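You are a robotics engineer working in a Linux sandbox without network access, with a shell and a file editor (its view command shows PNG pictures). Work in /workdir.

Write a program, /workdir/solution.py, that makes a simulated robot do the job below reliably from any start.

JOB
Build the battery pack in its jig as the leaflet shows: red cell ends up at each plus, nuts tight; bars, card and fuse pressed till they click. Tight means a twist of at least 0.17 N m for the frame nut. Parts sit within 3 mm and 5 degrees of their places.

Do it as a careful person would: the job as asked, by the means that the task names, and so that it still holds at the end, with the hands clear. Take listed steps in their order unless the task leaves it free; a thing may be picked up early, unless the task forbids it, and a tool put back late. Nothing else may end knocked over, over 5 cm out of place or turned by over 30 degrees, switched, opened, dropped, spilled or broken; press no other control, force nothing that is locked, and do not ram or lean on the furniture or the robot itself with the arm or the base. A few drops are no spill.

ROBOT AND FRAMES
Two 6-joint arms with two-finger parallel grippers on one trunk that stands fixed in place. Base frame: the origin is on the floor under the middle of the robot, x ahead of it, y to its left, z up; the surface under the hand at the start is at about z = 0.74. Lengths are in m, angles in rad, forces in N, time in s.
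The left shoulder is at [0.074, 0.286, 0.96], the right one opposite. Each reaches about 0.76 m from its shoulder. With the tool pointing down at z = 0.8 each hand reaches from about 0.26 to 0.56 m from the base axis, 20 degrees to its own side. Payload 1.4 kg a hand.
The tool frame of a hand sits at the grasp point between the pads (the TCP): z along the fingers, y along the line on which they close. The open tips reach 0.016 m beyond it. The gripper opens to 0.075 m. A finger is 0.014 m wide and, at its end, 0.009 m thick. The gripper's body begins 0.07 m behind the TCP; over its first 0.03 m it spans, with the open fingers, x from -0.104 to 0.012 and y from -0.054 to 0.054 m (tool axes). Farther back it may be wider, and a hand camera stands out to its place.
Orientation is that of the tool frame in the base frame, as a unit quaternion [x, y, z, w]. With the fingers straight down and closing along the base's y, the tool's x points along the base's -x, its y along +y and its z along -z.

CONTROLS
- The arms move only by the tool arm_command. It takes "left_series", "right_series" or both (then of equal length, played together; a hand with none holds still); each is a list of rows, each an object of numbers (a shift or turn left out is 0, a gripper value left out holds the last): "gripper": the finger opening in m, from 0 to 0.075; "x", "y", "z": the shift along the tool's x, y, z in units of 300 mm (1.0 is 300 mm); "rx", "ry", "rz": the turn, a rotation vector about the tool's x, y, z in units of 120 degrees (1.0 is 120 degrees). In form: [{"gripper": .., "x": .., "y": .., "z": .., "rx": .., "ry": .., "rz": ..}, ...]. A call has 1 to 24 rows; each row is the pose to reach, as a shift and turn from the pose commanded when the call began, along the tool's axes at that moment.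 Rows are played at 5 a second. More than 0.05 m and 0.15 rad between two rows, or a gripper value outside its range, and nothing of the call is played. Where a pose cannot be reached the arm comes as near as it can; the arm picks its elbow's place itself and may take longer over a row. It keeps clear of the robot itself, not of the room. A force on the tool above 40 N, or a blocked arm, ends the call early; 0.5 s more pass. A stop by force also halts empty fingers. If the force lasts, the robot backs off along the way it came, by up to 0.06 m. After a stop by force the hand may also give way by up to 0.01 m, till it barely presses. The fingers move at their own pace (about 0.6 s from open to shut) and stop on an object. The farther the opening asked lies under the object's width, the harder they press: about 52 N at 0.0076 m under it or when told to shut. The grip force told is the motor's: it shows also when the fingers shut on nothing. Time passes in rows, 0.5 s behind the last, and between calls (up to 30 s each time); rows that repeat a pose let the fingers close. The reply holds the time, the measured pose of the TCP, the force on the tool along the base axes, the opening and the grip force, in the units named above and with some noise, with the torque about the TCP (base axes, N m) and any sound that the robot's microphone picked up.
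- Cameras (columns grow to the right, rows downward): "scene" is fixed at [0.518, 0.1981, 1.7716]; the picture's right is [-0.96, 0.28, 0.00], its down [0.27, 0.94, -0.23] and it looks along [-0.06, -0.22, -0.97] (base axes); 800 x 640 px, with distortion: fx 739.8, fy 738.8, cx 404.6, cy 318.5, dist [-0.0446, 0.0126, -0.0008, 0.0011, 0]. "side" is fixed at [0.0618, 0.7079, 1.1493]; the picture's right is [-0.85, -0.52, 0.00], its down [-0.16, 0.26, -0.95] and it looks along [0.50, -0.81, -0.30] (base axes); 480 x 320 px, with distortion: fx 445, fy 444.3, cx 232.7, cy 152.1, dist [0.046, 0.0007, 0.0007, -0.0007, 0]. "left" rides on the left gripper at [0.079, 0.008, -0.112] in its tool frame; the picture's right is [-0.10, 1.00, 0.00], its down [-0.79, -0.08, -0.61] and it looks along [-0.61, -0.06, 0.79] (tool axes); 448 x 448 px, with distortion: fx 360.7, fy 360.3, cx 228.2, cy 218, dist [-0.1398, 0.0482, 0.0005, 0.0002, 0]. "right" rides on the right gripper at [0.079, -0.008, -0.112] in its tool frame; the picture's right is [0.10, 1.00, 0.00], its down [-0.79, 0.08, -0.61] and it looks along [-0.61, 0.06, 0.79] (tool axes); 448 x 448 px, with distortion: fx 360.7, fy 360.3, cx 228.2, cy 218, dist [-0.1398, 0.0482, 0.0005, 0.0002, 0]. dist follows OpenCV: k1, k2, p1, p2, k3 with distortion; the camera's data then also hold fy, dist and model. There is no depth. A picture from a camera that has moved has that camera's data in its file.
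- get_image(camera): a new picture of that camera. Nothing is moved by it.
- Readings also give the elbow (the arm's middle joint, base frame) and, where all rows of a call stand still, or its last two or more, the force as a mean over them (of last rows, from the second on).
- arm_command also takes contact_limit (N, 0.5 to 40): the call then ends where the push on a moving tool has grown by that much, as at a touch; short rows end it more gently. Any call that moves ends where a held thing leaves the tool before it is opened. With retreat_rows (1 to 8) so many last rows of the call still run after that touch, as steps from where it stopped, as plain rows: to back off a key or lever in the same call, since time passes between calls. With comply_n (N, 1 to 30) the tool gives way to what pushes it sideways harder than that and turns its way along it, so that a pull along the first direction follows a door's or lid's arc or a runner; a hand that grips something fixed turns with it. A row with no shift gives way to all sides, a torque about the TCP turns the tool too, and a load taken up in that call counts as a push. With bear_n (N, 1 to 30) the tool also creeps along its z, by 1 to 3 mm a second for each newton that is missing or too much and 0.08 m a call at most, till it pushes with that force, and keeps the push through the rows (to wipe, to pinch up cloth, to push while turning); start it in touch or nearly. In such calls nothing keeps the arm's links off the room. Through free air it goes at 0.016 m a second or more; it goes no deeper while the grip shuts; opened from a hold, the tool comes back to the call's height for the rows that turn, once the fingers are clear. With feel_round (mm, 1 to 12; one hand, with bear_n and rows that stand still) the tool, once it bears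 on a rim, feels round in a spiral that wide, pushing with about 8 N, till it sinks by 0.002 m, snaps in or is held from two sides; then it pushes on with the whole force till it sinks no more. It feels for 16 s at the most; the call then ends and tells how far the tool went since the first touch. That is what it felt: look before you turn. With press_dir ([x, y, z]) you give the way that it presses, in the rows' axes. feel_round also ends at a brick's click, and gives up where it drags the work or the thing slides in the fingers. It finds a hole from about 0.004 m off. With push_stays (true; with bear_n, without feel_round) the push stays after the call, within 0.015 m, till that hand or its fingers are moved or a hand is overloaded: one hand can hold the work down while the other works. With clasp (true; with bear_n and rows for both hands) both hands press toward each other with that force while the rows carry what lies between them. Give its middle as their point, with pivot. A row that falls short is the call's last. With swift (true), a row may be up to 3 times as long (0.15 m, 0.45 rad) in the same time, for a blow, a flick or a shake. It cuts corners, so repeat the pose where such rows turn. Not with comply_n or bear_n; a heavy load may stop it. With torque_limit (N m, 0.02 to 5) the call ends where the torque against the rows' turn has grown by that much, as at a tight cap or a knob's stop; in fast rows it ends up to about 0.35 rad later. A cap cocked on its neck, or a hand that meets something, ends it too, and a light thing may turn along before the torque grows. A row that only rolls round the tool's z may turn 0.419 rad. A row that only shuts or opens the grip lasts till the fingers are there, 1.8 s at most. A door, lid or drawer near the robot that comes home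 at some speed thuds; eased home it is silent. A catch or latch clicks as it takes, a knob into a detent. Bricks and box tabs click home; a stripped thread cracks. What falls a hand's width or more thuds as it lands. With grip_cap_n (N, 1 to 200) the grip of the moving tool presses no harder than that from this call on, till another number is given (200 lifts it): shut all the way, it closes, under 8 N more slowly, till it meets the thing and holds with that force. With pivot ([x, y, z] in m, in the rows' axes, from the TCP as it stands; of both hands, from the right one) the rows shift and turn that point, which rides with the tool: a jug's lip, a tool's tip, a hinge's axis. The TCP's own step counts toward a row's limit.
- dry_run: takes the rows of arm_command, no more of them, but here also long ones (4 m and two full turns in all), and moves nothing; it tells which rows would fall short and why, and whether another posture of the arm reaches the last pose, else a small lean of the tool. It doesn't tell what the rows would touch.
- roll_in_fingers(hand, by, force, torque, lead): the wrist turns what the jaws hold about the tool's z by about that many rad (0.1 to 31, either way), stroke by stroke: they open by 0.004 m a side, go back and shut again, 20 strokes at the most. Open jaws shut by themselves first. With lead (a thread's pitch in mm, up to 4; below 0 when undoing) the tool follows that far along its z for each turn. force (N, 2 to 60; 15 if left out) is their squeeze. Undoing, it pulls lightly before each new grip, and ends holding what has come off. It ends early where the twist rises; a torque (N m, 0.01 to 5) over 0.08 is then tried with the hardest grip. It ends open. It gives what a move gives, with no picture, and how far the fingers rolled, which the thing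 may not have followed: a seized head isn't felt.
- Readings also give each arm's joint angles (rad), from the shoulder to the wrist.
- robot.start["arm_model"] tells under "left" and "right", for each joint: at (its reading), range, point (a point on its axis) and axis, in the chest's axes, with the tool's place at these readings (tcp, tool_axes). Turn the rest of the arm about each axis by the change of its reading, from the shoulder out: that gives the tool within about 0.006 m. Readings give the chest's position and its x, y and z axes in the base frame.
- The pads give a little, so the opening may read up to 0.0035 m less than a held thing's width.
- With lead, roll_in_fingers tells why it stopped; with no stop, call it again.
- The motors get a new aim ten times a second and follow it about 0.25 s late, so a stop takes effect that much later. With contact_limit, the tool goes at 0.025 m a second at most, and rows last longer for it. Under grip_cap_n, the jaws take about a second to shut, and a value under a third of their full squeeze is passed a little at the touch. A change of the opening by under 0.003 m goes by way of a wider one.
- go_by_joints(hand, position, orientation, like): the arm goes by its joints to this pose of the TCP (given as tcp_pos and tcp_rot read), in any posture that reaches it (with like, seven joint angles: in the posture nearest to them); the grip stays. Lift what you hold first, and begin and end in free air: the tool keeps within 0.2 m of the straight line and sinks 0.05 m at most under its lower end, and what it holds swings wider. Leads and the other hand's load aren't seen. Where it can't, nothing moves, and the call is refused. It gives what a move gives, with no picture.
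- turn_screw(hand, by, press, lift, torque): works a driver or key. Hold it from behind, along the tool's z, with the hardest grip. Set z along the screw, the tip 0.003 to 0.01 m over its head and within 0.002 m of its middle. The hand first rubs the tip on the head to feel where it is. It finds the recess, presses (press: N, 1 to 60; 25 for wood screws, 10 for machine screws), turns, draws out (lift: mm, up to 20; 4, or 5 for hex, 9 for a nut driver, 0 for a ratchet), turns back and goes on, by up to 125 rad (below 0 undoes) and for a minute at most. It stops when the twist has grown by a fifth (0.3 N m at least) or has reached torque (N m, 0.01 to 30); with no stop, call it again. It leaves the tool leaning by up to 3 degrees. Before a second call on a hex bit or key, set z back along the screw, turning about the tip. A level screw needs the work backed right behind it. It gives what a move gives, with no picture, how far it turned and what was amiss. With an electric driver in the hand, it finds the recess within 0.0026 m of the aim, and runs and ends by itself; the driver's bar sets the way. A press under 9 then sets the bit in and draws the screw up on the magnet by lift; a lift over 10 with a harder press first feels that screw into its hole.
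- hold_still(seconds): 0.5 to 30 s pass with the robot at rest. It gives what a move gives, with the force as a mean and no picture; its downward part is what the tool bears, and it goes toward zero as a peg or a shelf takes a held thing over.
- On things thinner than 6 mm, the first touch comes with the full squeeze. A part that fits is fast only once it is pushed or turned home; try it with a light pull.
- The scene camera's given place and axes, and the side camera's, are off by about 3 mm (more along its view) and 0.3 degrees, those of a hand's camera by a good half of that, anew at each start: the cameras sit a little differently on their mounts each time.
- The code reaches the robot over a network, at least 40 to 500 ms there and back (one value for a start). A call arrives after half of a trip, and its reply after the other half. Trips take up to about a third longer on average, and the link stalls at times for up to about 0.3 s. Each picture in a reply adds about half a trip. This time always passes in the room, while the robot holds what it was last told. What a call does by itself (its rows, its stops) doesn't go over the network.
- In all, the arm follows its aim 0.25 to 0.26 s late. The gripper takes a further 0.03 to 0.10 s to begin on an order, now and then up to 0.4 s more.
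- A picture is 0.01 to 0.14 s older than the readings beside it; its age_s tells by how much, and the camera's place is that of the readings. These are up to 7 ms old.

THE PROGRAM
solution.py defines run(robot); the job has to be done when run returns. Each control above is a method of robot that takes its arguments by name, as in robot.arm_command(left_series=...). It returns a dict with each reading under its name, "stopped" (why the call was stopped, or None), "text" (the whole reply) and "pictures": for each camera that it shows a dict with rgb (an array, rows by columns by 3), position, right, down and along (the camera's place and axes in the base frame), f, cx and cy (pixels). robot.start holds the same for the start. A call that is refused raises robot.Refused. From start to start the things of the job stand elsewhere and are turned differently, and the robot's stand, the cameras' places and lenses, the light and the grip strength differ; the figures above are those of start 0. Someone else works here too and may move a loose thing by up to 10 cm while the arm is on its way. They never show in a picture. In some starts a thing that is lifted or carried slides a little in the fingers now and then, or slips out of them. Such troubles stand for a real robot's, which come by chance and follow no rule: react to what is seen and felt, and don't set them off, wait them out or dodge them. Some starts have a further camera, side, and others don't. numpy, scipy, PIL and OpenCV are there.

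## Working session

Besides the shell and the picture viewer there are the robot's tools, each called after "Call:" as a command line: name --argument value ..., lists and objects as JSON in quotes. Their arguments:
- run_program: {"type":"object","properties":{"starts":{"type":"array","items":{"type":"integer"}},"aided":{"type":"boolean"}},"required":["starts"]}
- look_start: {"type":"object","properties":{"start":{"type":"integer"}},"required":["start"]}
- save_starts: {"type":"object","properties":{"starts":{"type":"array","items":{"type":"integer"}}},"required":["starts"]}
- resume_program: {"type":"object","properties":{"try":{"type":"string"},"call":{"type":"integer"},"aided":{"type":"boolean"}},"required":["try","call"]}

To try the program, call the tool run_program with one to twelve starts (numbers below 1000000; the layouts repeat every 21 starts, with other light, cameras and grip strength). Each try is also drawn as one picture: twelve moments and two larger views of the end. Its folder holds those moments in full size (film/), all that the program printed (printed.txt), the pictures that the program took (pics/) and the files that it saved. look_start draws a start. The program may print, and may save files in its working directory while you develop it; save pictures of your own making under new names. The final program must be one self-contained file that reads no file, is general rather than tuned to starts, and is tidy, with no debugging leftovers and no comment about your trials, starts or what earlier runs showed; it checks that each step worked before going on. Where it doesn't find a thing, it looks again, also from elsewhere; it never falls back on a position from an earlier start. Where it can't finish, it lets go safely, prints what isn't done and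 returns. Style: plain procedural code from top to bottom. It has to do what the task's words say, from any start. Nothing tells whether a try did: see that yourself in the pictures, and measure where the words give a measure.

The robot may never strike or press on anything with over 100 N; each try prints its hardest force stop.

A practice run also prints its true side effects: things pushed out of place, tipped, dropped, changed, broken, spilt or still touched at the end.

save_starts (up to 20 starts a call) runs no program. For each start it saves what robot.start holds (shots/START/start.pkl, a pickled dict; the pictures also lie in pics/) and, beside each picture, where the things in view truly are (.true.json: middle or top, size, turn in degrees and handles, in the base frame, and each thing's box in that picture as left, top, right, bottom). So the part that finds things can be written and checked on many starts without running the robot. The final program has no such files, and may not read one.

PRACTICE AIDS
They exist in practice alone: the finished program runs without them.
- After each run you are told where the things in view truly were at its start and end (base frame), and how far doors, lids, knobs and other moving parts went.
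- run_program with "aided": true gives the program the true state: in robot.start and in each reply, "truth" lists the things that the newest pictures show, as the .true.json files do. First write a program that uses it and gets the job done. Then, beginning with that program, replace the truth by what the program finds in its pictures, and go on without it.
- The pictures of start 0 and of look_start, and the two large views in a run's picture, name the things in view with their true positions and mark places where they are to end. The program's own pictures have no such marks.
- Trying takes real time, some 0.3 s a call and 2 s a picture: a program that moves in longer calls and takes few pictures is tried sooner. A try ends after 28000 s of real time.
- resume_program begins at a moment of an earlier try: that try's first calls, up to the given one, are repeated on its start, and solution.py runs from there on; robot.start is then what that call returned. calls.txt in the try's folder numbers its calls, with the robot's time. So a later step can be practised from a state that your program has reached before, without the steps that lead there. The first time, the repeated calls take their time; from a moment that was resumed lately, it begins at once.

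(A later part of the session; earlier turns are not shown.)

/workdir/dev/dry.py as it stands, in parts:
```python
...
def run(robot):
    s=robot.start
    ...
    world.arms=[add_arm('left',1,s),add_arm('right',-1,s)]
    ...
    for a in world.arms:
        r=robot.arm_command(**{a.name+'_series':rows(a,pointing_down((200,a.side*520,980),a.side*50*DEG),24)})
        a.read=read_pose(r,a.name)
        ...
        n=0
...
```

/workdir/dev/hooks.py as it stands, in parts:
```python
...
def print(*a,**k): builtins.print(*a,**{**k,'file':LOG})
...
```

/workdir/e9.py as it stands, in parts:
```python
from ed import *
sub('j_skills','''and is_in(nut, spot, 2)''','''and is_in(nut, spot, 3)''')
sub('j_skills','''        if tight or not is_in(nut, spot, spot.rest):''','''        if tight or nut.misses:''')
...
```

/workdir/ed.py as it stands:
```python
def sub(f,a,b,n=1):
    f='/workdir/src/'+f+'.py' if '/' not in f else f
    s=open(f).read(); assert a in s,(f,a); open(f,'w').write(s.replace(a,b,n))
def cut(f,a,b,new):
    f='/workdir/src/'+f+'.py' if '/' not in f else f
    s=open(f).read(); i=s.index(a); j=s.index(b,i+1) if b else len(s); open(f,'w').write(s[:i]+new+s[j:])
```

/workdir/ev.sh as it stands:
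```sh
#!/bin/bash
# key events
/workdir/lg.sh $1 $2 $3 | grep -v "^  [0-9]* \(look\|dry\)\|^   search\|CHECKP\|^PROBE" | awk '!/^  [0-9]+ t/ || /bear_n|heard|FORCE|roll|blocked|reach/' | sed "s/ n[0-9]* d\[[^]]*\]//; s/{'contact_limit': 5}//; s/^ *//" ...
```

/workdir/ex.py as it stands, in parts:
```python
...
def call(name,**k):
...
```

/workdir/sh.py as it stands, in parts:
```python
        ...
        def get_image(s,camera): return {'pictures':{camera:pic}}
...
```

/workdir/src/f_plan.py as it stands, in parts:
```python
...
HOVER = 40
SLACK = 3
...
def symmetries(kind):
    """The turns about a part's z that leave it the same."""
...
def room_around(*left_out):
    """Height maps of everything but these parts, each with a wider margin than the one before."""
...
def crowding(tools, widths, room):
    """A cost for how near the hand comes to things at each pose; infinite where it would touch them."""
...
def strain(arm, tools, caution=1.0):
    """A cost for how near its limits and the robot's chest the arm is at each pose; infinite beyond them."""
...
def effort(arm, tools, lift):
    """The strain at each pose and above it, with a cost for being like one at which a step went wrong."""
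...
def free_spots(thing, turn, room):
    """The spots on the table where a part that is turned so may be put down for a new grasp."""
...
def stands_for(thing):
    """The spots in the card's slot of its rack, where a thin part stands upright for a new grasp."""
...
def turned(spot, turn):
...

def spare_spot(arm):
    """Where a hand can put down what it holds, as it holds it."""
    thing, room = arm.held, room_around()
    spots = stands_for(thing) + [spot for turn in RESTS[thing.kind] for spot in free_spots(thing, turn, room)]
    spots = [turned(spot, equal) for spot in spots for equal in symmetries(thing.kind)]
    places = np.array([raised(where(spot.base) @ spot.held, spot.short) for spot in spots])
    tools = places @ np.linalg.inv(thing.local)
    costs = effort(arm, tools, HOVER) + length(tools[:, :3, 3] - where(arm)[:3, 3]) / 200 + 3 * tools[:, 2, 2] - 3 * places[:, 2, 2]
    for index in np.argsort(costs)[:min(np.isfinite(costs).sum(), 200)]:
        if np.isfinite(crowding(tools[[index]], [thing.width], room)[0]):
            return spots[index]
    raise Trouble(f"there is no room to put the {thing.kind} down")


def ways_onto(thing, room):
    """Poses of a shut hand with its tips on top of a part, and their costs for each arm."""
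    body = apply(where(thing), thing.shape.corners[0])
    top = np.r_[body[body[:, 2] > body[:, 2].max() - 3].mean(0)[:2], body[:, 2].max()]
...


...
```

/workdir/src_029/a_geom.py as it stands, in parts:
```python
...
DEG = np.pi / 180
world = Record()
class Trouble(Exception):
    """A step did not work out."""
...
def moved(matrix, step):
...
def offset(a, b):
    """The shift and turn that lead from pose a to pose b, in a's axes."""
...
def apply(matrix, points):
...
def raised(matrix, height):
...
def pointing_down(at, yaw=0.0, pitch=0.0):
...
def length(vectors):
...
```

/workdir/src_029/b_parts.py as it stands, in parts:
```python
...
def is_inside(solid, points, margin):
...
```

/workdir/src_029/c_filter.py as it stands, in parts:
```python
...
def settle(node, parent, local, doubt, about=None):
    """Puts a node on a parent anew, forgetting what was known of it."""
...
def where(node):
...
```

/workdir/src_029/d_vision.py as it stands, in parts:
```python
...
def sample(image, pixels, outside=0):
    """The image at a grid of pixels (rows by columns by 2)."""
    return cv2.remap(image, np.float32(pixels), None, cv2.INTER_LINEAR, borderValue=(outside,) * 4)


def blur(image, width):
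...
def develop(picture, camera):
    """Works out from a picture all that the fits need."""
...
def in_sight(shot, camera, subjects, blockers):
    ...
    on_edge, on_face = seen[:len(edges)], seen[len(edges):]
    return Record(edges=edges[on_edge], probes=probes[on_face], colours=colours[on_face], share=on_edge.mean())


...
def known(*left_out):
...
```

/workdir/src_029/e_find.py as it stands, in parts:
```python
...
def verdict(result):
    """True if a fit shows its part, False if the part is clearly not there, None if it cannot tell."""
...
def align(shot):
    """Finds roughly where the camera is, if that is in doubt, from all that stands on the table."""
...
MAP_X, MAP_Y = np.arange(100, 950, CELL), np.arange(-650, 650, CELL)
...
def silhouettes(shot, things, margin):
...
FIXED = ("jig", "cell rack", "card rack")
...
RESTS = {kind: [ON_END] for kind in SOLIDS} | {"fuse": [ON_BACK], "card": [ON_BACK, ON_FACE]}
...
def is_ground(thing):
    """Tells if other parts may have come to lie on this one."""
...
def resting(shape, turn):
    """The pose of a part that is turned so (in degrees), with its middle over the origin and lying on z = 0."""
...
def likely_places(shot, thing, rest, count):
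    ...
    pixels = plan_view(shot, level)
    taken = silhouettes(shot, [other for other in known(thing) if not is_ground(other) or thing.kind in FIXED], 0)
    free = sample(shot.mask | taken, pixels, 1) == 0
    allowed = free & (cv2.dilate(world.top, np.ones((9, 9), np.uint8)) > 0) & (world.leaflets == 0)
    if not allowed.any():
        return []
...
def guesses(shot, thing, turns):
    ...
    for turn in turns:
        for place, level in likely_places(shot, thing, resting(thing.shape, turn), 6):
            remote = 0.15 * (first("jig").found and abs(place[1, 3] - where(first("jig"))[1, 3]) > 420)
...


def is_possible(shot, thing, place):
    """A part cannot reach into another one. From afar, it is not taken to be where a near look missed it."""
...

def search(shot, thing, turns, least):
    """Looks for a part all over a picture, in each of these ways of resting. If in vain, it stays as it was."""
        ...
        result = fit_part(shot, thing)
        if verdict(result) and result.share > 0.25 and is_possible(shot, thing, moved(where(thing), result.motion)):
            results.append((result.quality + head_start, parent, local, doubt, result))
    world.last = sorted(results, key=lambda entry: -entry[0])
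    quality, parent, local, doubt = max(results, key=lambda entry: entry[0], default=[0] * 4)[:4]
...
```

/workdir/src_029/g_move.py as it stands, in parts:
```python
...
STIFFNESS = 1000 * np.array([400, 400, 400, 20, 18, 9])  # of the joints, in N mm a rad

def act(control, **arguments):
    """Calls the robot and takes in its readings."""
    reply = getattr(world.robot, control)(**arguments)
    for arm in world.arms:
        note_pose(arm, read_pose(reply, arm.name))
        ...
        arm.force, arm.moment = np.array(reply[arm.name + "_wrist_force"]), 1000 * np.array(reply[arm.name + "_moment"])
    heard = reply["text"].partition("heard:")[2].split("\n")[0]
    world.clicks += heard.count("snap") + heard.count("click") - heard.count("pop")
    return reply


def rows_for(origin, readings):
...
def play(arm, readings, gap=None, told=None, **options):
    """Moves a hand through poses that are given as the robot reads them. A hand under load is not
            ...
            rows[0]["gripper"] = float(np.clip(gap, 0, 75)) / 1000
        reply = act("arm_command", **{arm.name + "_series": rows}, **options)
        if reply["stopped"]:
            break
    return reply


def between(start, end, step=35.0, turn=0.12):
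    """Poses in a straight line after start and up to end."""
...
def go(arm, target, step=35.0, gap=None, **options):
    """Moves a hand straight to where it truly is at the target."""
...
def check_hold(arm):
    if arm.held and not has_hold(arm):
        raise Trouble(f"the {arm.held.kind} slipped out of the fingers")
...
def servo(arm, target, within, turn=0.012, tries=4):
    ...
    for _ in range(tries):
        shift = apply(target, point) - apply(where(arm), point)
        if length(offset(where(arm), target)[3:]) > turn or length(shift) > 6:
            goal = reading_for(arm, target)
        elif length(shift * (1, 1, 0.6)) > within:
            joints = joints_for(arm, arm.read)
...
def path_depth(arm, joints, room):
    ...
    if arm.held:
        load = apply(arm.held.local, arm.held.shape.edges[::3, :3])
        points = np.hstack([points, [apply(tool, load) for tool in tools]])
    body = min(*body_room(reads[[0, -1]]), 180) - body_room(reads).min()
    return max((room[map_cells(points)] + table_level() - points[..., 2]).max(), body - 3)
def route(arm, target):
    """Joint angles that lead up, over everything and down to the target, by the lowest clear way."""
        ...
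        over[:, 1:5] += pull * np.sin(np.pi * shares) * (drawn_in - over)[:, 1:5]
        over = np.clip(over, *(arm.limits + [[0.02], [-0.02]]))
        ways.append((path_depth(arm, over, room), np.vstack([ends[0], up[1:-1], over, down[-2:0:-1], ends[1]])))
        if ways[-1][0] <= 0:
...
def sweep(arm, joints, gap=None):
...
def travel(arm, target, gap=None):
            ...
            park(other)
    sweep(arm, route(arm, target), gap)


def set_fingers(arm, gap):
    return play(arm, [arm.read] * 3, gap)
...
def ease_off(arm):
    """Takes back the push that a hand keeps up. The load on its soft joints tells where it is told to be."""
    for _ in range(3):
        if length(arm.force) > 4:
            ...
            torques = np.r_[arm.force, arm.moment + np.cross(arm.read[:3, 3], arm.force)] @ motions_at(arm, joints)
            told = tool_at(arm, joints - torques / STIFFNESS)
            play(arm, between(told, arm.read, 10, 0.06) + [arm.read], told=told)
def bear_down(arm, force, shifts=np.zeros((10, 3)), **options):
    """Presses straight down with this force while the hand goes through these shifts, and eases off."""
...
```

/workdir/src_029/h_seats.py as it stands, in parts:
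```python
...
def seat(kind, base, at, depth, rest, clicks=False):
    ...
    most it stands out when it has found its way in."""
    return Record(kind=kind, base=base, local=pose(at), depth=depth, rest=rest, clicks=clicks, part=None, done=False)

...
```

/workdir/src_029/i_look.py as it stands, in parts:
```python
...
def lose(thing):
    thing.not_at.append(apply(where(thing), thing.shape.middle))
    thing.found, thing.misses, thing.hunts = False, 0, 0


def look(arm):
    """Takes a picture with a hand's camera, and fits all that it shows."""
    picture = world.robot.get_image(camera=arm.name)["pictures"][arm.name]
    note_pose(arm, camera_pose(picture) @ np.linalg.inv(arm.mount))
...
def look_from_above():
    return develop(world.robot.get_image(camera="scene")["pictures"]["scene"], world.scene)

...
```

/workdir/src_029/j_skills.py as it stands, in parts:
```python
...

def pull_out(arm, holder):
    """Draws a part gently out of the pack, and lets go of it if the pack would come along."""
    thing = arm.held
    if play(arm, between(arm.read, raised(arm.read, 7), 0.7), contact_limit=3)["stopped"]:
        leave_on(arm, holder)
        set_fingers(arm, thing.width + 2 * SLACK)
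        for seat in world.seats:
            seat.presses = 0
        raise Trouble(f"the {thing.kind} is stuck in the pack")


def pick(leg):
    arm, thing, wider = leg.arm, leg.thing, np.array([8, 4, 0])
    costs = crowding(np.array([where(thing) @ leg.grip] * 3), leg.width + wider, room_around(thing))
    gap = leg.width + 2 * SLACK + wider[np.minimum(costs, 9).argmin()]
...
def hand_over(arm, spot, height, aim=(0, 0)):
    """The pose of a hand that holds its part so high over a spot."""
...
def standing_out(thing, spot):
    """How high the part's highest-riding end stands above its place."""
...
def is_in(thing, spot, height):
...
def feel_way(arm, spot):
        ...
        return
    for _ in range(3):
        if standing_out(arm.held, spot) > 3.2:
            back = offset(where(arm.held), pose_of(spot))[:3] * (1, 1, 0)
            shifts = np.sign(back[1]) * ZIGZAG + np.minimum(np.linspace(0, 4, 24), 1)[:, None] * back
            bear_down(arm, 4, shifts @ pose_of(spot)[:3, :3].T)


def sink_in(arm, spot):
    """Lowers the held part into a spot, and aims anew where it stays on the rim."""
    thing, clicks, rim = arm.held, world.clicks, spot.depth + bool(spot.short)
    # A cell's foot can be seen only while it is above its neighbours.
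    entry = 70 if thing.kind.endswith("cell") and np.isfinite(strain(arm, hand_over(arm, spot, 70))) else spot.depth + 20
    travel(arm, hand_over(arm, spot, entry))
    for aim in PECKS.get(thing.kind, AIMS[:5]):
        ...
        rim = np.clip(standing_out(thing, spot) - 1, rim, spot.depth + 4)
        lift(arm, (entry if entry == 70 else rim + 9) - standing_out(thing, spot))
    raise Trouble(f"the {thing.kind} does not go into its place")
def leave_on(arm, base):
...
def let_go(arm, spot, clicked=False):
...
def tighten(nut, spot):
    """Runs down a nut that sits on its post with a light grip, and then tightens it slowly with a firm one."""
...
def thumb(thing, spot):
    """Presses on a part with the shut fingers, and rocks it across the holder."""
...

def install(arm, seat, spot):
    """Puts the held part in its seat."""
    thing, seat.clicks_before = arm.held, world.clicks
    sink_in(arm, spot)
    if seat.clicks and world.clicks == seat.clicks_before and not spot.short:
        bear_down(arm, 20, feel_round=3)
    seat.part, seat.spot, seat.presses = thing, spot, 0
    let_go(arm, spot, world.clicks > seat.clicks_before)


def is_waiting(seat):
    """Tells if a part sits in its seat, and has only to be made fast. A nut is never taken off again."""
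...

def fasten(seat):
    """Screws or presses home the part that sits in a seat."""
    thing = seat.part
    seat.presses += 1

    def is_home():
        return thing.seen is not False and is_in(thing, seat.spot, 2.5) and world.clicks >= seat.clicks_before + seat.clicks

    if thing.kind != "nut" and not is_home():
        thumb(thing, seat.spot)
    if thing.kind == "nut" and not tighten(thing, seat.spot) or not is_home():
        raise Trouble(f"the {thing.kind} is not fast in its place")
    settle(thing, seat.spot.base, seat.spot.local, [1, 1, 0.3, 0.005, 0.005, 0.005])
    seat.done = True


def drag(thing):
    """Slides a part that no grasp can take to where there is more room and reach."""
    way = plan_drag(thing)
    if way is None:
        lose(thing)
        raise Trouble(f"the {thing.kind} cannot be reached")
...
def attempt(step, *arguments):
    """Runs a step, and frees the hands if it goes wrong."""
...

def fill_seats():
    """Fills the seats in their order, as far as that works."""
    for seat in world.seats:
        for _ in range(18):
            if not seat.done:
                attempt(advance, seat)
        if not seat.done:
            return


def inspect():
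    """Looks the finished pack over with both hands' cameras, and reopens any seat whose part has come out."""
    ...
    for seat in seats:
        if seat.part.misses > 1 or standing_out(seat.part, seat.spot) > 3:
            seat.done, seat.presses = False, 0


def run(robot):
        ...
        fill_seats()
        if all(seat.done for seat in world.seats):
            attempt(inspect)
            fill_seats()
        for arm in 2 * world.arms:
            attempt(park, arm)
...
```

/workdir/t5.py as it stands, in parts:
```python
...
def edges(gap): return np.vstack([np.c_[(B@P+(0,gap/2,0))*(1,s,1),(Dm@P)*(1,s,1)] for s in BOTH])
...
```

View /workdir/v/a.png

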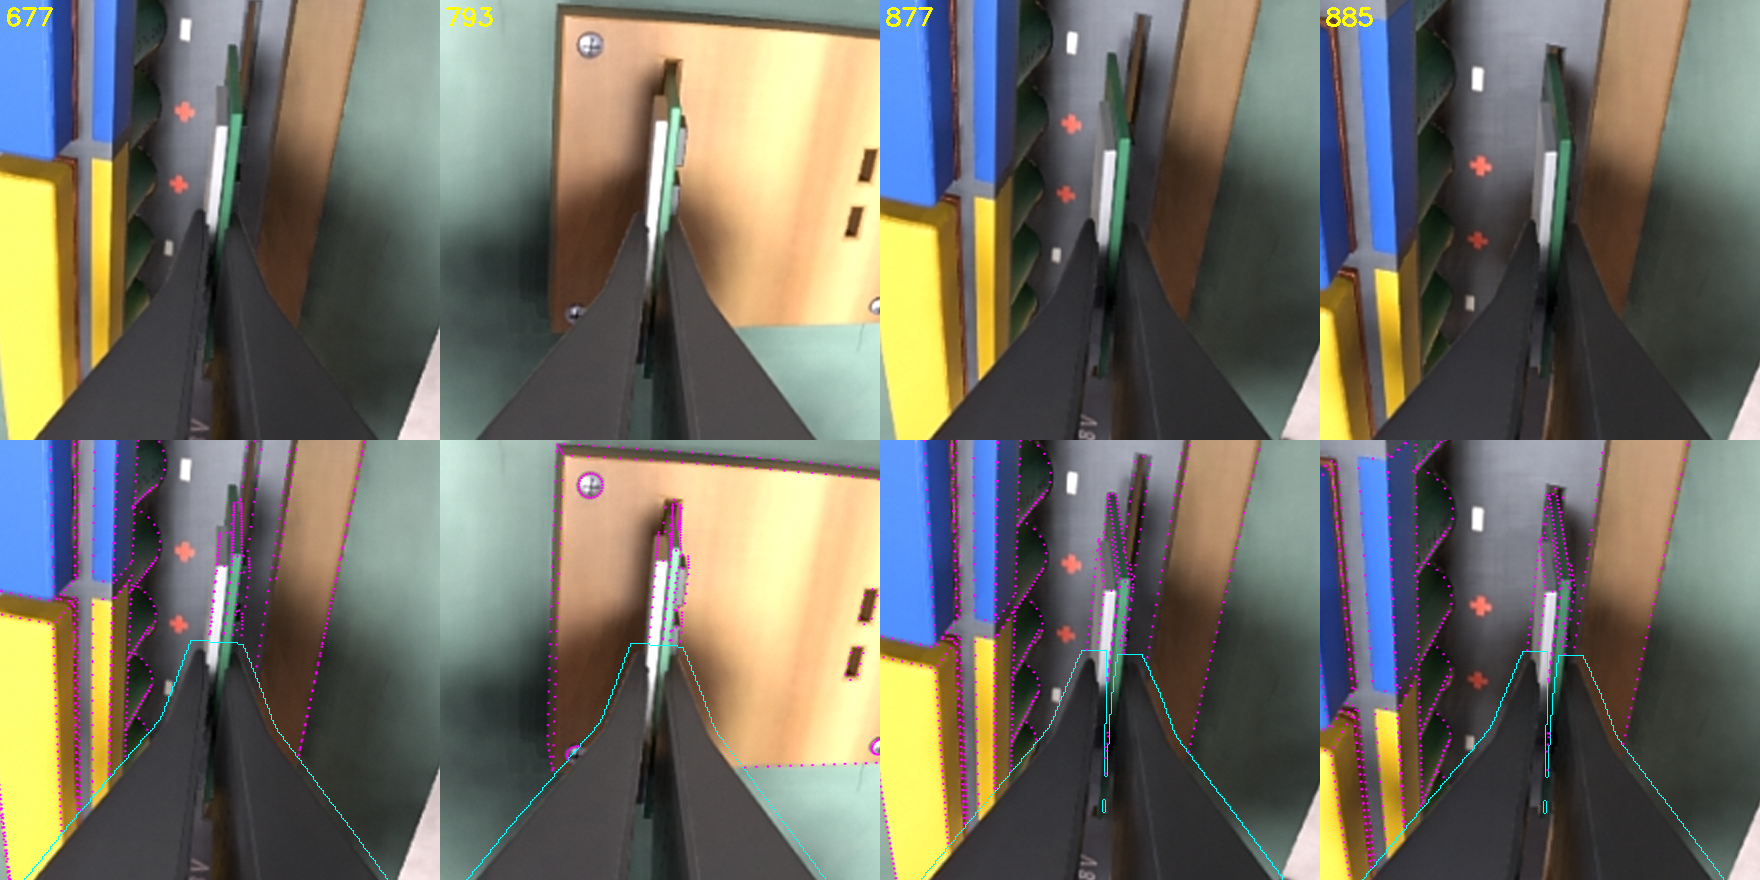

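```bash
cd /workdir; cp -r src src_029b; cat > e10.py <<'E'
from ed import *
# 1 moving
sub('g_move','''        if reply["stopped"]:
            break
    return reply


def between''','''        if reply["stopped"] or "out of reach" in reply["text"]:
            break
    return reply


def between''')
sub('g_move','''        shift = apply(target, point) - apply(where(arm), point)
        if length(offset''','''        shift = apply(target, point) - apply(where(arm), point)
        if length(shift) > 80:
            break
        if length(offset''')
sub('g_move','''        load = apply(arm.held.local, arm.held.shape.edges[::3, :3])
        points = np.hstack([points, [apply(tool, load) for tool in tools]])
''','''        # A long load may tip in the fingers.
        load = np.array([apply(tool @ arm.held.local, arm.held.shape.edges[::3, :3]) for tool in tools])
        load[..., 2] -= 0.25 * np.maximum(length((load - tools[:, None, :3, 3])[..., :2]) - 30, 0)
        points = np.hstack([points, load])
''')
sub('g_move','''        over = np.clip(over, *(arm.limits + [[0.02], [-0.02]]))
''','''        up, over, down = (np.clip(part, *(arm.limits + [[0.02], [-0.02]])) for part in (up, over, down))
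''')
sub('g_move','''    sweep(arm, route(arm, target), gap)


def set_f''','''    for _ in range(3):
        sweep(arm, route(arm, target), gap)
        if length(offset(where(arm), target)[:3]) < 35:
            return
    raise Trouble(f"the {arm.name} hand does not get there")


def set_f''')
sub('g_move','''    """Takes back the push that a hand keeps up. The load on its soft joints tells where it is told to be."""
    for _ in range(3):''','''    """Takes back the push that a hand keeps up. The load on its soft joints tells where it is told to be."""
    for _ in range(4):''')
sub('g_move','joints - torques / STIFFNESS','joints - 0.6 * torques / STIFFNESS')
sub('g_move','''    if arm.held and not has_hold''','''    if arm.held and not has_hold''')
# 2 entry
sub('j_skills','''    # A cell's foot can be seen only while it is above its neighbours.
    entry = 70 if thing.kind.endswith("cell") and np.isfinite(strain(arm, hand_over(arm, spot, 70))) else spot.depth + 20
''','''    # A cell's foot can be seen only while it is above its neighbours, and a long part may have tipped.
    high = thing.kind.endswith(("cell", "holder", "frame")) and np.isfinite(strain(arm, hand_over(arm, spot, 70)))
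    entry = 70 if high else spot.depth + 20
''')
sub('j_skills','''(entry if entry == 70 else rim + 9)''','''(entry if thing.kind.endswith("cell") else rim + 9)''')
# 5 pull out
cut('j_skills','def pull_out','def pick','''def pull_out(arm, holder):
    """Draws a part gently out of the pack, and lets go of it if the pack would come along."""
    thing, goal = arm.held, raised(arm.read, 7)
    for _ in range(5):
        if not play(arm, between(arm.read, goal, 0.7), contact_limit=3)["stopped"] or goal[2, 3] - arm.read[2, 3] < 2.5:
            return
    leave_on(arm, holder)
    set_fingers(arm, thing.width + 2 * SLACK)
    for seat in world.seats:
        seat.presses = 0
    raise Trouble(f"the {thing.kind} is stuck in the pack")


''')
# clicks
cut('j_skills','def install','def is_waiting','''def install(arm, seat, spot):
    """Puts the held part in its seat."""
    thing, clicks = arm.held, world.clicks
    sink_in(arm, spot)
    if seat.clicks and world.clicks == clicks and not spot.short:
        bear_down(arm, 20, feel_round=3)
    seat.part, seat.spot, seat.presses = thing, spot, 0
    let_go(arm, spot, world.clicks > clicks)


''')
cut('j_skills','def fasten','def drag','''def fasten(seat):
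    """Screws or presses home the part that sits in a seat. If a click is still missing, a part
    that went in before it may have come loose, so those are pressed again too."""
    thing, before = seat.part, [other for other in world.seats if other.done and other.clicks]
    seat.presses += 1

    def is_home():
        return thing.seen is not False and is_in(thing, seat.spot, 2.5) and (not seat.clicks or world.clicks > len(before))

    if thing.kind != "nut" and not is_home():
        thumb(thing, seat.spot)
    for other in before if seat.presses == 3 and is_in(thing, seat.spot, 1.5) else []:
        if world.clicks <= len(before):
            thumb(other.part, other.spot)
    if thing.kind == "nut" and not tighten(thing, seat.spot) or not is_home():
        raise Trouble(f"the {thing.kind} is not fast in its place")
    settle(thing, seat.spot.base, seat.spot.local, [1, 1, 0.3, 0.005, 0.005, 0.005])
    seat.done = True


''')
cut('j_skills','def fill_seats','def inspect','''def fill_seats():
    """Fills the seats in their order, as far as that works."""
    while not all(seat.done for seat in world.seats):
        seat = next(seat for seat in world.seats if not seat.done)
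        if seat.tries == 18:
            return
        seat.tries += 1
        attempt(advance, seat)


''')
sub('j_skills','''        if seat.part.misses > 1 or standing_out(seat.part, seat.spot) > 3:
            seat.done, seat.presses = False, 0
''','''        if seat.part.misses > 1 or standing_out(seat.part, seat.spot) > 3 or seat is seats[-1] and world.clicks < len(seats):
            seat.done, seat.presses, seat.tries = False, 0, 0
''')
sub('h_seats','''clicks=clicks, part=None, done=False)''','''clicks=clicks, part=None, tries=0, done=False)''')
sub('i_look','''    thing.found, thing.misses, thing.hunts = False, 0, 0
''','''    thing.found, thing.misses, thing.hunts = False, 0, 0
    for seat in world.seats:
        seat.done &= seat.part is not thing
''')
E
python e10.py; grep -n "pull_out" -B3 -A3 src/j_skills.py | tail -12; ./lg.sh 029_start126 | grep -B6 "stuck" | head -40
```

```text
46:def pull_out(arm, holder):
47-    """Draws a part gently out of the pack, and lets go of it if the pack would come along."""
48-    thing, goal = arm.held, raised(arm.read, 7)
49-    for _ in range(5):
--
74-    settle(thing, arm, np.linalg.inv(moved(leg.grip, miss)), [0.5, aside, 0.5, roll, lean, 0.01], PADS)
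75-    arm.held, thing.width, thing.not_at = thing, leg.width, []
76-    if base.kind == "holder":
77:        pull_out(arm, base)
78-    lift(arm)
79-
80-
  760 t1336 r n2 d[-1.2 -0.5 -0.2] got[-1.8 -1.5 -2.1] F[2.1 0.6 -0.4] gap29.4  
  761 t1337 r n2 d[0.6 1.0 1.9] got[1.6 1.5 2.0] F[-0.4 0.1 -1.2] gap29.4  
  762 t1338 r n2 d[-1.0 -0.6 -0.2] got[-0.4 -0.7 -0.1] F[2.5 0.8 -0.8] gap29.4  
  763 t1339 r n3 d[0 0 0] got[-0.5 0.5 0] F[1.9 1.5 0.1] gap14.8  
  764 t1342 r n10 d[0.0 0 7.0] got[-0.4 -1.0 2.8] F[0.9 0.6 0.4] gap14.8 {'contact_limit': 3} TOUCH TOUCH
  765 t1343 r n3 d[0 0 0] got[0.1 -0.2 -0.1] F[0.5 -0.2 1.5] gap22.1  
TROUBLE the red bar is stuck in the pack
--
  773 t1360 l n4 d[-0.5 -2.0 -20.5] got[-0.7 -1.7 -21.7] F[1.2 -0.8 -0.1] gap29.9  
  774 t1361 l n2 d[0.3 -0.1 1.3] got[1.0 -0.5 1.0] F[-3.3 1.7 0.7] gap29.9  
  775 t1362 l n2 d[-0.7 0.4 0.4] got[-0.9 -0.1 -0.5] F[2.4 -0.6 0.3] gap29.9  
  776 t1363 l n3 d[0.0 0 0] got[0.8 0.7 -0.1] F[0.6 -0.4 0.9] gap14.6  
  777 t1365 l n11 d[0 0 7.0] got[-0.8 -0.4 1.8] F[1.2 -1.1 0.3] gap14.6 {'contact_limit': 3} TOUCH TOUCH
  778 t1366 l n3 d[0.0 0 0] got[-0.1 -0.3 -0.2] F[-2.3 2.7 0.2] gap21.5  
TROUBLE the red bar is stuck in the pack
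--
  786 t1376 l n4 d[0.1 -0.2 -20.8] got[1.7 -1.7 -20.2] F[0.6 0.6 1.0] gap29.4  
  787 t1377 l n2 d[-1.8 1.2 -0.4] got[-2.2 1.6 -2.9] F[2.0 -1.0 0] gap29.4  
  788 t1378 l n2 d[0.4 -0.5 2.5] got[0.4 -0.4 1.6] F[0.3 -0.6 -1.6] gap29.4  
  789 t1379 l n3 d[0 0 0] got[-0.4 -0.4 2.2] F[-1.8 1.9 -0.5] gap14.6  
  790 t1381 l n11 d[0.0 0 7.0] got[0.2 0.1 1.0] F[-0.8 1.3 -0.2] gap14.6 {'contact_limit': 3} TOUCH TOUCH
  791 t1382 l n3 d[0 0 0] got[-0.1 -0.1 -0.1] F[0.0 0 -0.6] gap21.9  
TROUBLE the red bar is stuck in the pack
--
  800 t1399 r n2 d[-2.0 0.4 -1.4] got[-1.0 0.1 -1.8] F[-1.1 -0.2 0.6] gap29.7  
  801 t1400 r n2 d[-1.0 0.4 0.4] got[-1.6 0.3 -0.6] F[2.8 1.4 0.3] gap29.7  
  802 t1401 r n2 d[0.6 0.1 1.0] got[0.9 0.6 1.2] F[-1.7 -1.3 0.4] gap29.7  
  803 t1403 r n3 d[0.0 0 0] got[-0.5 0.8 0] F[1.3 1.0 0.6] gap14.6  
  804 t1405 r n10 d[0.0 0 7.0] got[0.2 -1.3 3.1] F[-0.8 -0.3 0.2] gap14.6 {'contact_limit': 3} TOUCH TOUCH
  805 t1406 r n3 d[0 0 0] got[-1.8 -0.3 -0.9] F[2.2 1.5 -0.5] gap21.9  
TROUBLE the red bar is stuck in the pack
--
  814 t1424 l n2 d[-0.5 1.0 -0.8] got[-1.2 1.4 -1.9] F[1.3 -0.3 0.6] gap29.6  
  815 t1425 l n2 d[0.7 -0.4 1.1] got[-0.1 -0.2 0.1] F[-0.4 1.5 -0.4] gap29.6  
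  816 t1426 l n2 d[0.8 -0.2 1.0] got[2.1 -0.5 2.3] F[-3.3 1.2 0.5] gap29.6  
  817 t1428 l n3 d[0 0 0] got[-0.7 -1.2 0] F[0.6 -0.3 1.9] gap14.4  
  818 t1431 l n11 d[0.0 0 7.0] got[0.2 0.6 4.0] F[1.3 -0.5 0] gap14.4 {'contact_limit': 3} TOUCH TOUCH
  819 t1432 l n3 d[0 0 0] got[0.9 -0.6 0.8] F[-1.9 -0.1 0.6] gap21.4  
TROUBLE the red bar is stuck in the pack
--
```

```bash
cd /workdir; W=190 ./ev.sh 029_start126 600 1000 | grep -v "stuck\|CLEAR" | head -70
```

```text
in? False nut out 4.1 [0.1 0 4.1][0 0 0]
in? False nut out 3.6 [0.1 0 3.6][0 0 0]
in? False nut out 3.1 [0.1 0 3.1][0 0 0]
in? False nut out 2.5 [0.0 0 2.5][0 0 0]
in? False nut out 2.2 [0.1 0 2.2][0 0 0]
in? False nut out 1.6 [0.0 0 1.6][0 0 0]
in? False nut out 1.2 [0.0 0 1.2][0 0 0]
in? False nut out 0.7 [0.0 0 0.7][0 0 0]
in? False nut out 0.3 [0.0 0 0.3][0 0 0]
in? True nut out 0 [0.0 0 0][0.0 0 0]
in? True nut out 0 [0 0 0][0 0 0]
SEAT nut 239 real 2640
PICK w16 to holder lean 0.00 blue bar right at[411.6 -416.4 735.1] cost 0.3 legs 1 pitch 15/15 pad[0.0 0 15.0]
AIM [0.0 0] 3.9
lower blue bar [2.2 1.0 8.1] -> [0.9 -0.3 0.8][-0.1 -0.1 0]
in? True blue bar out 1.2 [0 -0.2 1.2][0.0 0 0]
681 t1218 r got[1.1 -0.5 -1.1] F[-1.5 0.8 2.2] gap14.7 {'bear_n': 20, 'feel_round': 3} SANK  [-0.0002, -0.0003, -0.0008] heard: snap SANK
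bear_down blue bar [0 -0.2 1.2] -> [1.5 -1.5 0][0.2 -0.8 -0.2]
in? True blue bar out 0.1 [-0.2 0.1 -0.1][0.5 -0.2 0.5]
SEAT blue 36 real 2693
PICK w16 to holder lean 0.00 yellow bar right at[438.2 -331.2 735.0] cost 0.4 legs 1 pitch 15/15 pad[0.0 0 15.0]
AIM [0.0 0] 3.9
lower yellow bar [0.0 0.2 6.6] -> [0.9 -0.7 2.6][-0.3 -0.3 0.3]
in? True yellow bar out 3.0 [-0.4 0 2.8][-0.1 -0.4 0.5]
703 t1251 r got[1.7 -0.9 -3.1] F[0.0 0.5 2.7] gap14.6 {'bear_n': 20, 'feel_round': 3} SANK  [0.0002, -0.0005, -0.0008] heard: snap SANK
bear_down yellow bar [-0.4 0 2.8] -> [1.4 -1.1 -0.1][0.2 -0.6 0.2]
in? True yellow bar out 0.5 [-0.3 -0.2 0.2][-0.2 0.8 0.3]
SEAT yell 33 real 2744
PICK w16 to holder lean 0.00 red bar right at[354.8 -102.0 734.9] cost 1.8 legs 1 pitch 30/30 pad[0.0 0 15.0]
AIM [0.0 0] 3.9
lower red bar [0.8 0.8 7.1] -> [-0.1 0 2.7][0.1 0 0.4]
in? False red bar out 3.2 [-0.2 -1.0 3.1][0.2 -0.1 0.3]
AIM [-1.3 0] 3.9
lower red bar [-1.1 -0.2 6.5] -> [-1.0 0.1 2.6][0.1 -0.1 0.2]
SLID red bar 6.0
in? False red bar out 1.4 [-2.5 10.1 0.4][2.8 0.1 -0.1]
AIM [1.3 0] 3.9
SLID red bar 1.4
lower red bar [2.4 0.4 7.3] -> [1.2 1.3 0.6][0.5 -0.2 0.1]
in? True red bar out 1.8 [0.6 -0.1 1.6][0.6 -0.2 -0.1]
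749 t1324 r got[3.2 -2.2 -2.7] F[1.1 2.1 10.3] gap14.9 {'bear_n': 20, 'feel_round': 3}   [0.0005, -0.0001, -0.0005]
bear_down red bar [0.6 -0.1 1.6] -> [5.2 -0.2 2.0][3.8 -1.6 0.2]
in? False red bar out 3.2 [3.3 -0.5 2.1][2.6 -1.6 0.3]
PICK w16 to holder lean 0.00 red bar right at[437.6 -28.3 818.6] cost 1.1 legs 1 pitch 22/20 pad[0.0 0 15.0]
in? False red bar out 6.4 [2.8 -2.7 5.6][1.8 -1.3 0.1]
PICK w16 to holder lean 0.00 red bar left at[437.2 -30.5 822.0] cost 1.4 legs 1 pitch 23/25 pad[0.0 0 17.5]
in? False red bar out 8.9 [1.6 -1.9 7.7][3.4 -0.6 0.7]
PICK w16 to holder lean 0.00 red bar left at[436.0 -30.1 824.3] cost 1.9 legs 1 pitch 32/35 pad[0.0 0 17.5]
in? False red bar out 10.1 [0.8 -1.9 9.1][2.9 0.3 1.3]
PICK w16 to holder lean 0.00 red bar right at[435.3 -30.3 825.8] cost 2.1 legs 1 pitch 38/35 pad[0 0 17.5]
in? False red bar out 12.3 [0.8 -1.4 11.0][3.8 0.3 1.5]
PICK w16 to holder lean 0.00 red bar left at[435.3 -29.6 827.8] cost 4.5 legs 1 pitch 46/50 pad[0.0 0 17.5]
in? False red bar out 10.5 [1.1 -1.9 9.5][2.7 0.4 1.6]
PICK w16 to holder lean 0.00 red bar left at[435.6 -30.3 826.5] cost 4.3 legs 1 pitch 8/10 pad[0.0 0 15.0]
in? False red bar out 8.8 [2.0 -1.1 8.2][1.9 -0.1 1.6]
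PICK w16 to holder lean 0.00 red bar right at[436.5 -29.6 825.3] cost 5.0 legs 1 pitch 7/5 pad[0.0 0 15.0]
in? False red bar out 8.5 [2.7 0.5 8.0][1.3 -0.9 2.1]
PICK w16 to holder lean 0.00 red bar left at[437.1 -27.9 825.1] cost 7.4 legs 1 pitch 59/60 pad[0.0 0 17.5]
in? False red bar out 6.7 [2.4 -1.0 6.2][1.4 0 1.5]
PICK w16 to holder lean 0.00 red bar right at[436.8 -29.5 823.4] cost 8.8 legs 1 pitch 51/50 pad[0.0 0 17.5]
in? False red bar out 10.3 [2.2 -2.8 9.9][0.9 0 1.3]
PICK w16 to holder lean 0.00 red bar left at[436.7 -31.3 827.2] cost 11.2 legs 1 pitch 19/20 pad[0.0 0 15.0]
in? False red bar out 6.9 [-0.1 0 5.9][2.6 0.1 1.6]
PICK w16 to holder lean 0.00 red bar right at[434.3 -28.6 823.1] cost 11.1 legs 1 pitch 22/20 pad[0.0 0 15.0]
in? False red bar out 10.2 [0.4 -0.9 9.0][2.9 1.0 2.4]
PICK w16 to holder lean 0.00 red bar left at[434.8 -29.4 826.2] cost 11.9 legs 1 pitch 32/35 pad[0.0 0 17.5]
in? False red bar out 7.0 [-1.1 -0.2 6.3][1.6 0.8 1.2]
PICK w16 to holder lean 0.00 red bar right at[433.3 -28.8 823.6] cost 12.1 legs 1 pitch 36/35 pad[0 0 17.5]
AIM [0.0 0] 3.9
SLID red bar 1.4
```

```bash
cd /workdir; grep -h -A16 EXCEPTION runs/02[4-9]*/log.txt | cut -c1-200 | head -40; grep -n "search fuse" runs/029_start134/log.txt | head -5 | cut -c1-200;  grep -n "search fuse" -B1 runs/029_start131/log.txt | grep -A1 look | head -20 | cut -c1-200; grep -n "search fuse" -B1 runs/029_start126/log.txt | grep -A1 look | head -30 | cut -c1-160
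```

```text
EXCEPTION   File "solution.py", line 702, in fit
    sight = in_sight(shot, camera, subjects, subjects + blockers)
  File "solution.py", line 601, in in_sight
    seen = (length(local[:, :2]) < 1.1 * local[:, 2]) & (sample(shot.mask, pixels[None], 1)[0] == 0)
                                                         ~~~~~~^^^^^^^^^^^^^^^^^^^^^^^^^^^^
  File "solution.py", line 470, in sample
    return cv2.remap(image, np.float32(pixels), None, cv2.INTER_LINEAR, borderValue=(outside,) * 4)
           ~~~~~~~~~^^^^^^^^^^^^^^^^^^^^^^^^^^^^^^^^^^^^^^^^^^^^^^^^^^^^^^^^^^^^^^^^^^^^^^^^^^^^^^^
cv2.error: OpenCV(4.12.0) /io/opencv/modules/imgproc/src/imgwarp.cpp:1703: error: (-215:Assertion failed) !_map1.empty() in function 'remap'


TROUBLE OpenCV(4.12.0) /io/opencv/modules/imgproc/src/imgwarp.cpp:1703: error: (-215:Assertion failed) !_map1.empty() in function 'remap'

CLEAR HANDS
  249 t510 arm_ r n4 d[0.0 -0.0 40.0] got[0.1 -1.5 37.3] F[0.2 0.4 -1.2] gap23.9  
PICK w18 to holder lean 0.00 minus cell right at[382.6 -153.5 838.7] cost 1.0 legs 1 pitch 20/20 pad[0.0 0.0 57.0]
  251 t517 arm_ r n17 d[-48.0 76.3 113.0] got[-48.2 76.5 114.3] F[-1.8 -1.1 -1.3] gap31.7  
1053:   search fuse 1.25 None [(np.float64(1.18), '[450.8 -406.9 748.2]', np.float64(1.0)), (np.float64(0.89), '[352.6 -236.4 764.4]', np.float64(0.0))]
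1054:   search fuse 1 True [(np.float64(1.18), '[450.8 -406.9 748.2]', np.float64(1.0)), (np.float64(0.89), '[352.6 -236.4 764.4]', np.float64(0.0))]
1069:   search fuse 1.25 None [(np.float64(1.19), '[450.8 -406.9 748.2]', np.float64(1.0)), (np.float64(0.88), '[352.6 -236.4 764.3]', np.float64(0.0))]
1070:   search fuse 1 True [(np.float64(1.19), '[450.8 -407.0 748.2]', np.float64(1.0)), (np.float64(0.88), '[352.6 -236.4 764.3]', np.float64(0.0))]
1087:   search fuse 1.25 None [(np.float64(1.18), '[450.8 -407.0 748.2]', np.float64(1.0)), (np.float64(0.99), '[352.6 -236.4 764.3]', np.float64(0.0))]
1234-  1030 look r hand [-1.6 0.4 -1.4 0.1 -0.3 -0.1] 
1235:   search fuse 1.05 None []
```

```bash
cd /workdir; cat > e11.py <<'E'
from ed import *
sub('d_vision','''    """The image at a grid of pixels (rows by columns by 2)."""
''','''    """The image at a grid of pixels (rows by columns by 2)."""
    if not pixels.size:
        return np.zeros(pixels.shape[:2] + image.shape[2:], image.dtype)
''')
sub('d_vision','share=on_edge.mean())','share=on_edge.sum() / max(len(on_edge), 1))')
sub('e_find','''    taken = silhouettes(shot, [other for other in known(thing) if not is_ground(other) or thing.kind in FIXED], 0)
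''','''    # A part that went astray may lie on top of any other.
    taken = silhouettes(shot, [other for other in known(thing) if other.kind == thing.kind
                               or not thing.not_at and (not is_ground(other) or thing.kind in FIXED)], 0)
''')
sub('e_find','''& (world.leaflets == 0)
''','''& (world.leaflets == 0) & (MAP_X < 720)[:, None]
''')
sub('e_find','resting(thing.shape, turn), 6)','resting(thing.shape, turn), 8 if thing.not_at else 6)')
cut('e_find','def is_possible','def search','''def is_possible(shot, thing):
    """A part cannot reach into another one. From afar, it is not taken to be where a near look
    missed it, and from near not where it was missed again and again."""
    points = apply(where(thing), (thing.shape.probes[:, :3] + thing.shape.middle) / 2)
    if sum(length(points.mean(0) - spot) < 12 for spot in thing.not_at) > (0 if shot.camera is world.scene else 2):
        return False
    return all(is_inside(solid, apply(np.linalg.inv(where(other)), points), 0).mean() < 0.15
               for other in known(thing, thing.parent) for solid in other.shape.solids)


def contrast(shot, thing):
    """How much a part's patch of the picture differs from what is round it."""
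    inner, near, far = (silhouettes(shot, [thing], margin) > shot.mask for margin in (0, 2, 6))
    if not inner.any() or not (far > near).any():
        return 0
    own, around = (np.median(shot.rgb[patch], 0) for patch in (inner, far > near))
    return length(own - around) / length(np.maximum(own, around))


''')
sub('e_find','''        if verdict(result) and result.share > 0.25 and is_possible(shot, thing, moved(where(thing), result.motion)):
            results.append((result.quality + head_start, parent, local, doubt, result))
''','''        if verdict(result) and result.share > 0.25:
            thing.local = moved(thing.local, result.motion)
            if is_possible(shot, thing):
                result.contrast = contrast(shot, thing)
                results.append((result.quality + head_start, parent, local, doubt, result))
''')
sub('g_move','''    heard = reply["text"].partition("heard:")[2].split("\\n")[0]
    world.clicks += heard.count("snap") + heard.count("click") - heard.count("pop")
    return reply
''','''    return reply
''')
sub('g_move','''def act(control, **arguments):
    """Calls the robot and takes in its readings."""
    reply = getattr(world.robot, control)(**arguments)
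''','''def call(control, **arguments):
    """Calls the robot, and keeps count of the catches that have been heard to take and not to let go."""
    reply = getattr(world.robot, control)(**arguments)
    heard = reply["text"].partition("heard:")[2].split("\\n")[0]
    world.clicks += heard.count("snap") + heard.count("click") - heard.count("pop")
    return reply


def command(**arguments):
    """Moves the arms and takes in their readings."""
    reply = call("arm_command", **arguments)
''')
sub('g_move','act("arm_command", **{','command(**{')
sub('i_look','world.robot.get_image(camera=arm.name)','call("get_image", camera=arm.name)')
sub('i_look','world.robot.get_image(camera="scene")','call("get_image", camera="scene")')
cut('j_skills','def is_waiting','def drag','''def has_clicked(seat):
    return seat.clicks and world.clicks > sum(other.clicks for other in world.seats if other.done)


def is_waiting(seat):
    """Tells if a part sits in its seat, and has only to be made fast. A nut is never taken off again."""
    thing = seat.part
    return bool(thing) and (has_clicked(seat) or thing.found and is_in(thing, seat.spot, seat.rest)
                            and (seat.presses < 4 or thing.kind == "nut"))


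def fasten(seat):
    """Screws or presses home the part that sits in a seat. If a click is still missing, a part
    that went in before it may have come loose, so those are pressed again too."""
    thing = seat.part
    seat.presses += 1

    def is_home():
        return has_clicked(seat) if seat.clicks else thing.seen is not False and is_in(thing, seat.spot, 2.5)

    if thing.kind != "nut" and not is_home():
        thumb(thing, seat.spot)
    for other in world.seats if seat.presses == 3 and is_in(thing, seat.spot, 1.5) else []:
        if other.done and other.clicks and not is_home():
            thumb(other.part, other.spot)
    if thing.kind == "nut" and not tighten(thing, seat.spot) or not is_home():
        raise Trouble(f"the {thing.kind} is not fast in its place")
    settle(thing, seat.spot.base, seat.spot.local, [1, 1, 0.3, 0.005, 0.005, 0.005])
    seat.done = thing.found = True


''')
cut('j_skills','def inspect','def run','')
sub('j_skills','''        if all(seat.done for seat in world.seats):
            attempt(inspect)
            fill_seats()
''','')
cut('f_plan','def spare_spot','def ways_onto','''def spare_spot(arm):
    """Where a hand can put down what it holds: in one of its ways of resting, or else just as it is held."""
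    thing, room = arm.held, room_around()
    as_held = [offset(np.eye(4), pointing_down((0, 0, 0), 0, pitch) @ thing.local)[3:] / DEG for pitch in (0, 0.4, 0.8)]
    for turns in RESTS[thing.kind], as_held:
        spots = stands_for(thing) + [spot for turn in turns for spot in free_spots(thing, turn, room)]
        spots = [turned(spot, equal) for spot in spots for equal in symmetries(thing.kind)]
        places = np.array([raised(where(spot.base) @ spot.held, spot.short) for spot in spots])
        tools = places @ np.linalg.inv(thing.local)
        costs = effort(arm, tools, HOVER) + length(tools[:, :3, 3] - where(arm)[:3, 3]) / 200 + 3 * (tools - places)[:, 2, 2]
        for index in np.argsort(costs)[:min(np.isfinite(costs).sum(), 300)]:
            if np.isfinite(crowding(tools[[index]], [thing.width], room)[0]):
                return spots[index]
    raise Trouble(f"there is no room to put the {thing.kind} down")


''')
E
python e11.py; cat > r4.py <<'E'
# replay searches with contrast: r4.py kind run:n ...
from sh import *
for a in sys.argv[2:]:
    run,n=a.split(':'); pic,cam=load(run,int(n)); shot=develop(pic,cam)
    if cam.parent: align(shot)
    t=[t for t in world.things if t.kind==sys.argv[1]][0]; t.seen=None; t.found=False; t.not_at=[np.zeros(3)]
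    search(shot,t,RESTS[t.kind],1); print(a,'scene' if not cam.parent else 'hand')
    for r in world.last[:4]:
        M=moved(where(r[1])@r[2],r[4].motion); print('   ',round(r[0],2),f'sup {r[4].support:.2f} col {r[4].colour:.2f} con {r[4].contrast:.2f}',apply(M,t.shape.middle),M[2,:3])
E
for r in 029_start134 029_start126 029_start131; do echo $r; grep -n "search fuse" -B2 runs/$r/log.txt | grep -v search | grep "^[0-9]*-  [0-9]" | awk '{print $2}' | uniq | head -12 | tr '\n' ' '; echo; done; ls runs/029_start134/p0[78]*.pkl | tail -30 | tr '\n' ' '; ./ev.sh 029_start134 715 900 | head -50
```

```text
029_start134
864 866 877 879 892 894 905 907 920 922 933 935 
029_start126
990 992 1003 1005 1016 1018 1023 1025 1029 1030 1041 1042 
029_start131
761 763 774 776 781 783 796 798 811 813 824 826 
runs/029_start134/p0800.pkl runs/029_start134/p0808.pkl runs/029_start134/p0810.pkl runs/029_start134/p0812.pkl runs/029_start134/p0817.pkl runs/029_start134/p0819.pkl runs/029_start134/p0822.pkl runs/029_start134/p0829.pkl runs/029_start134/p0831.pkl runs/029_start134/p0834.pkl runs/029_start134/p0842.pkl runs/029_start134/p0844.pkl runs/029_start134/p0847.pkl runs/029_start134/p0853.pkl runs/029_start134/p0855.pkl runs/029_start134/p0858.pkl runs/029_start134/p0865.pkl runs/029_start134/p0867.pkl runs/029_start134/p0868.pkl runs/029_start134/p0870.pkl runs/029_start134/p0872.pkl runs/029_start134/p0878.pkl runs/029_start134/p0880.pkl runs/029_start134/p0881.pkl runs/029_start134/p0883.pkl runs/029_start134/p0885.pkl runs/029_start134/p0893.pkl runs/029_start134/p0895.pkl runs/029_start134/p0896.pkl runs/029_start134/p0898.pkl in? True card out 0.5 [-1.8 -0.5 0.3][-0.3 2.2 -0.8]
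SEAT card 88 real 2755
PICK w29 to card rack lean -0.28 fuse right at[385.6 -272.4 746.2] cost 28.1 legs 1 pitch -25/65 pad[7.6 0 22.0]
PUT fuse [450.8 -406.9 748.1]
AIM [-0.7 0] 12
lower fuse [-1.8 0.1 13.9] -> [0.7 -0.9 7.1][-0.3 15.5 0]
in? False fuse out 8.1 [0.5 -2.5 7.5][-0.2 15.3 -0.3]
AIM [-2.0 0] 12.0
lower fuse [-2.5 0.1 14.3] -> [-1.4 0 10.6][-0.2 15.8 0.1]
in? False fuse out 11.7 [-1.4 0 11.0][-0.1 15.8 0.1]
AIM [0.6 0] 12.0
lower fuse [-0.6 0.4 14.5] -> [0.8 0.1 6.4][-0.4 15.9 0]
in? True fuse out 7.8 [0.7 0.1 7.1][-0.2 15.8 0.1]
PICK w8 to holder lean -0.28 fuse right at[451.6 -408.0 748.0] cost 10.3 legs 1 pitch 5/5 pad[0.0 0 29.0]
AIM [-0.7 0] 12
lower fuse [0.6 0.4 14.6] -> [0.8 -0.6 8.9][-0.3 -16.1 0]
in? False fuse out 9.9 [-1.2 -0.1 9.2][-0.3 -15.8 0.5]
AIM [-2.0 0] 12.0
lower fuse [-1.2 -0.3 13.8] -> [0.5 0.4 9.5][-0.2 -16.6 0.2]
in? False fuse out 10.2 [-1.1 -0.2 9.5][-0.3 -16.4 0.4]
AIM [0.6 0] 12.0
lower fuse [1.6 0.7 14.6] -> [2.5 0.5 12.6][0.2 -16.4 0]
in? False fuse out 13.3 [1.2 0.2 12.6][0.3 -16.2 0.1]
AIM [-0.7 1.2] 12.3
lower fuse [0.4 1.1 14.8] -> [0.7 0.1 9.7][-0.4 -15.9 0.6]
in? False fuse out 10.5 [-0.8 0.1 9.7][-0.5 -15.7 0.9]
AIM [-0.7 -1.2] 12.3
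lower fuse [0.2 -1.6 15.1] -> [1.7 -0.7 12.2][0.4 -16.4 -0.2]
in? False fuse out 13.5 [0.3 -0.7 12.8][0.4 -16.3 -0.2]
AIM [-3.3 0] 12.5
lower fuse [-2.3 -0.8 15.4] -> [-1.0 -0.5 13.2][0.3 -16.5 0]
in? False fuse out 13.9 [-3.1 -0.2 13.2][0.3 -16.3 0.3]
AIM [1.9 0] 12.9
lower fuse [2.7 -0.2 14.6] -> [4.6 0.5 13.3][0.0 -16.4 -0.1]
in? False fuse out 14.0 [2.9 0.5 13.4][0.0 -16.2 0]
AIM [-2.0 1.2] 13.0
SLID fuse 6.0
TROUBLE the right hand is held up
CLEAR HANDS
TROUBLE there is no room to put the fuse down
LOSE fuse [301.5 -73.3 789.1]
PICK w8 to holder lean 0.28 fuse right at[450.3 -406.9 748.2] cost 13.6 legs 1 pitch 15/15 pad[0.0 0 29.0]
LOSE fuse [453.7 -406.6 748.2]
TROUBLE the fingers missed the fuse
CLEAR HANDS
PICK w8 to holder lean -0.28 fuse right at[450.3 -406.9 748.2] cost 14.6 legs 1 pitch 15/15 pad[0.0 0 29.0]
LOSE fuse [448.5 -407.0 748.2]
TROUBLE the fingers missed the fuse
CLEAR HANDS
PICK w8 to holder lean 0.28 fuse right at[450.3 -407.0 748.1] cost 18.6 legs 1 pitch 15/15 pad[0.0 0 29.0]
```

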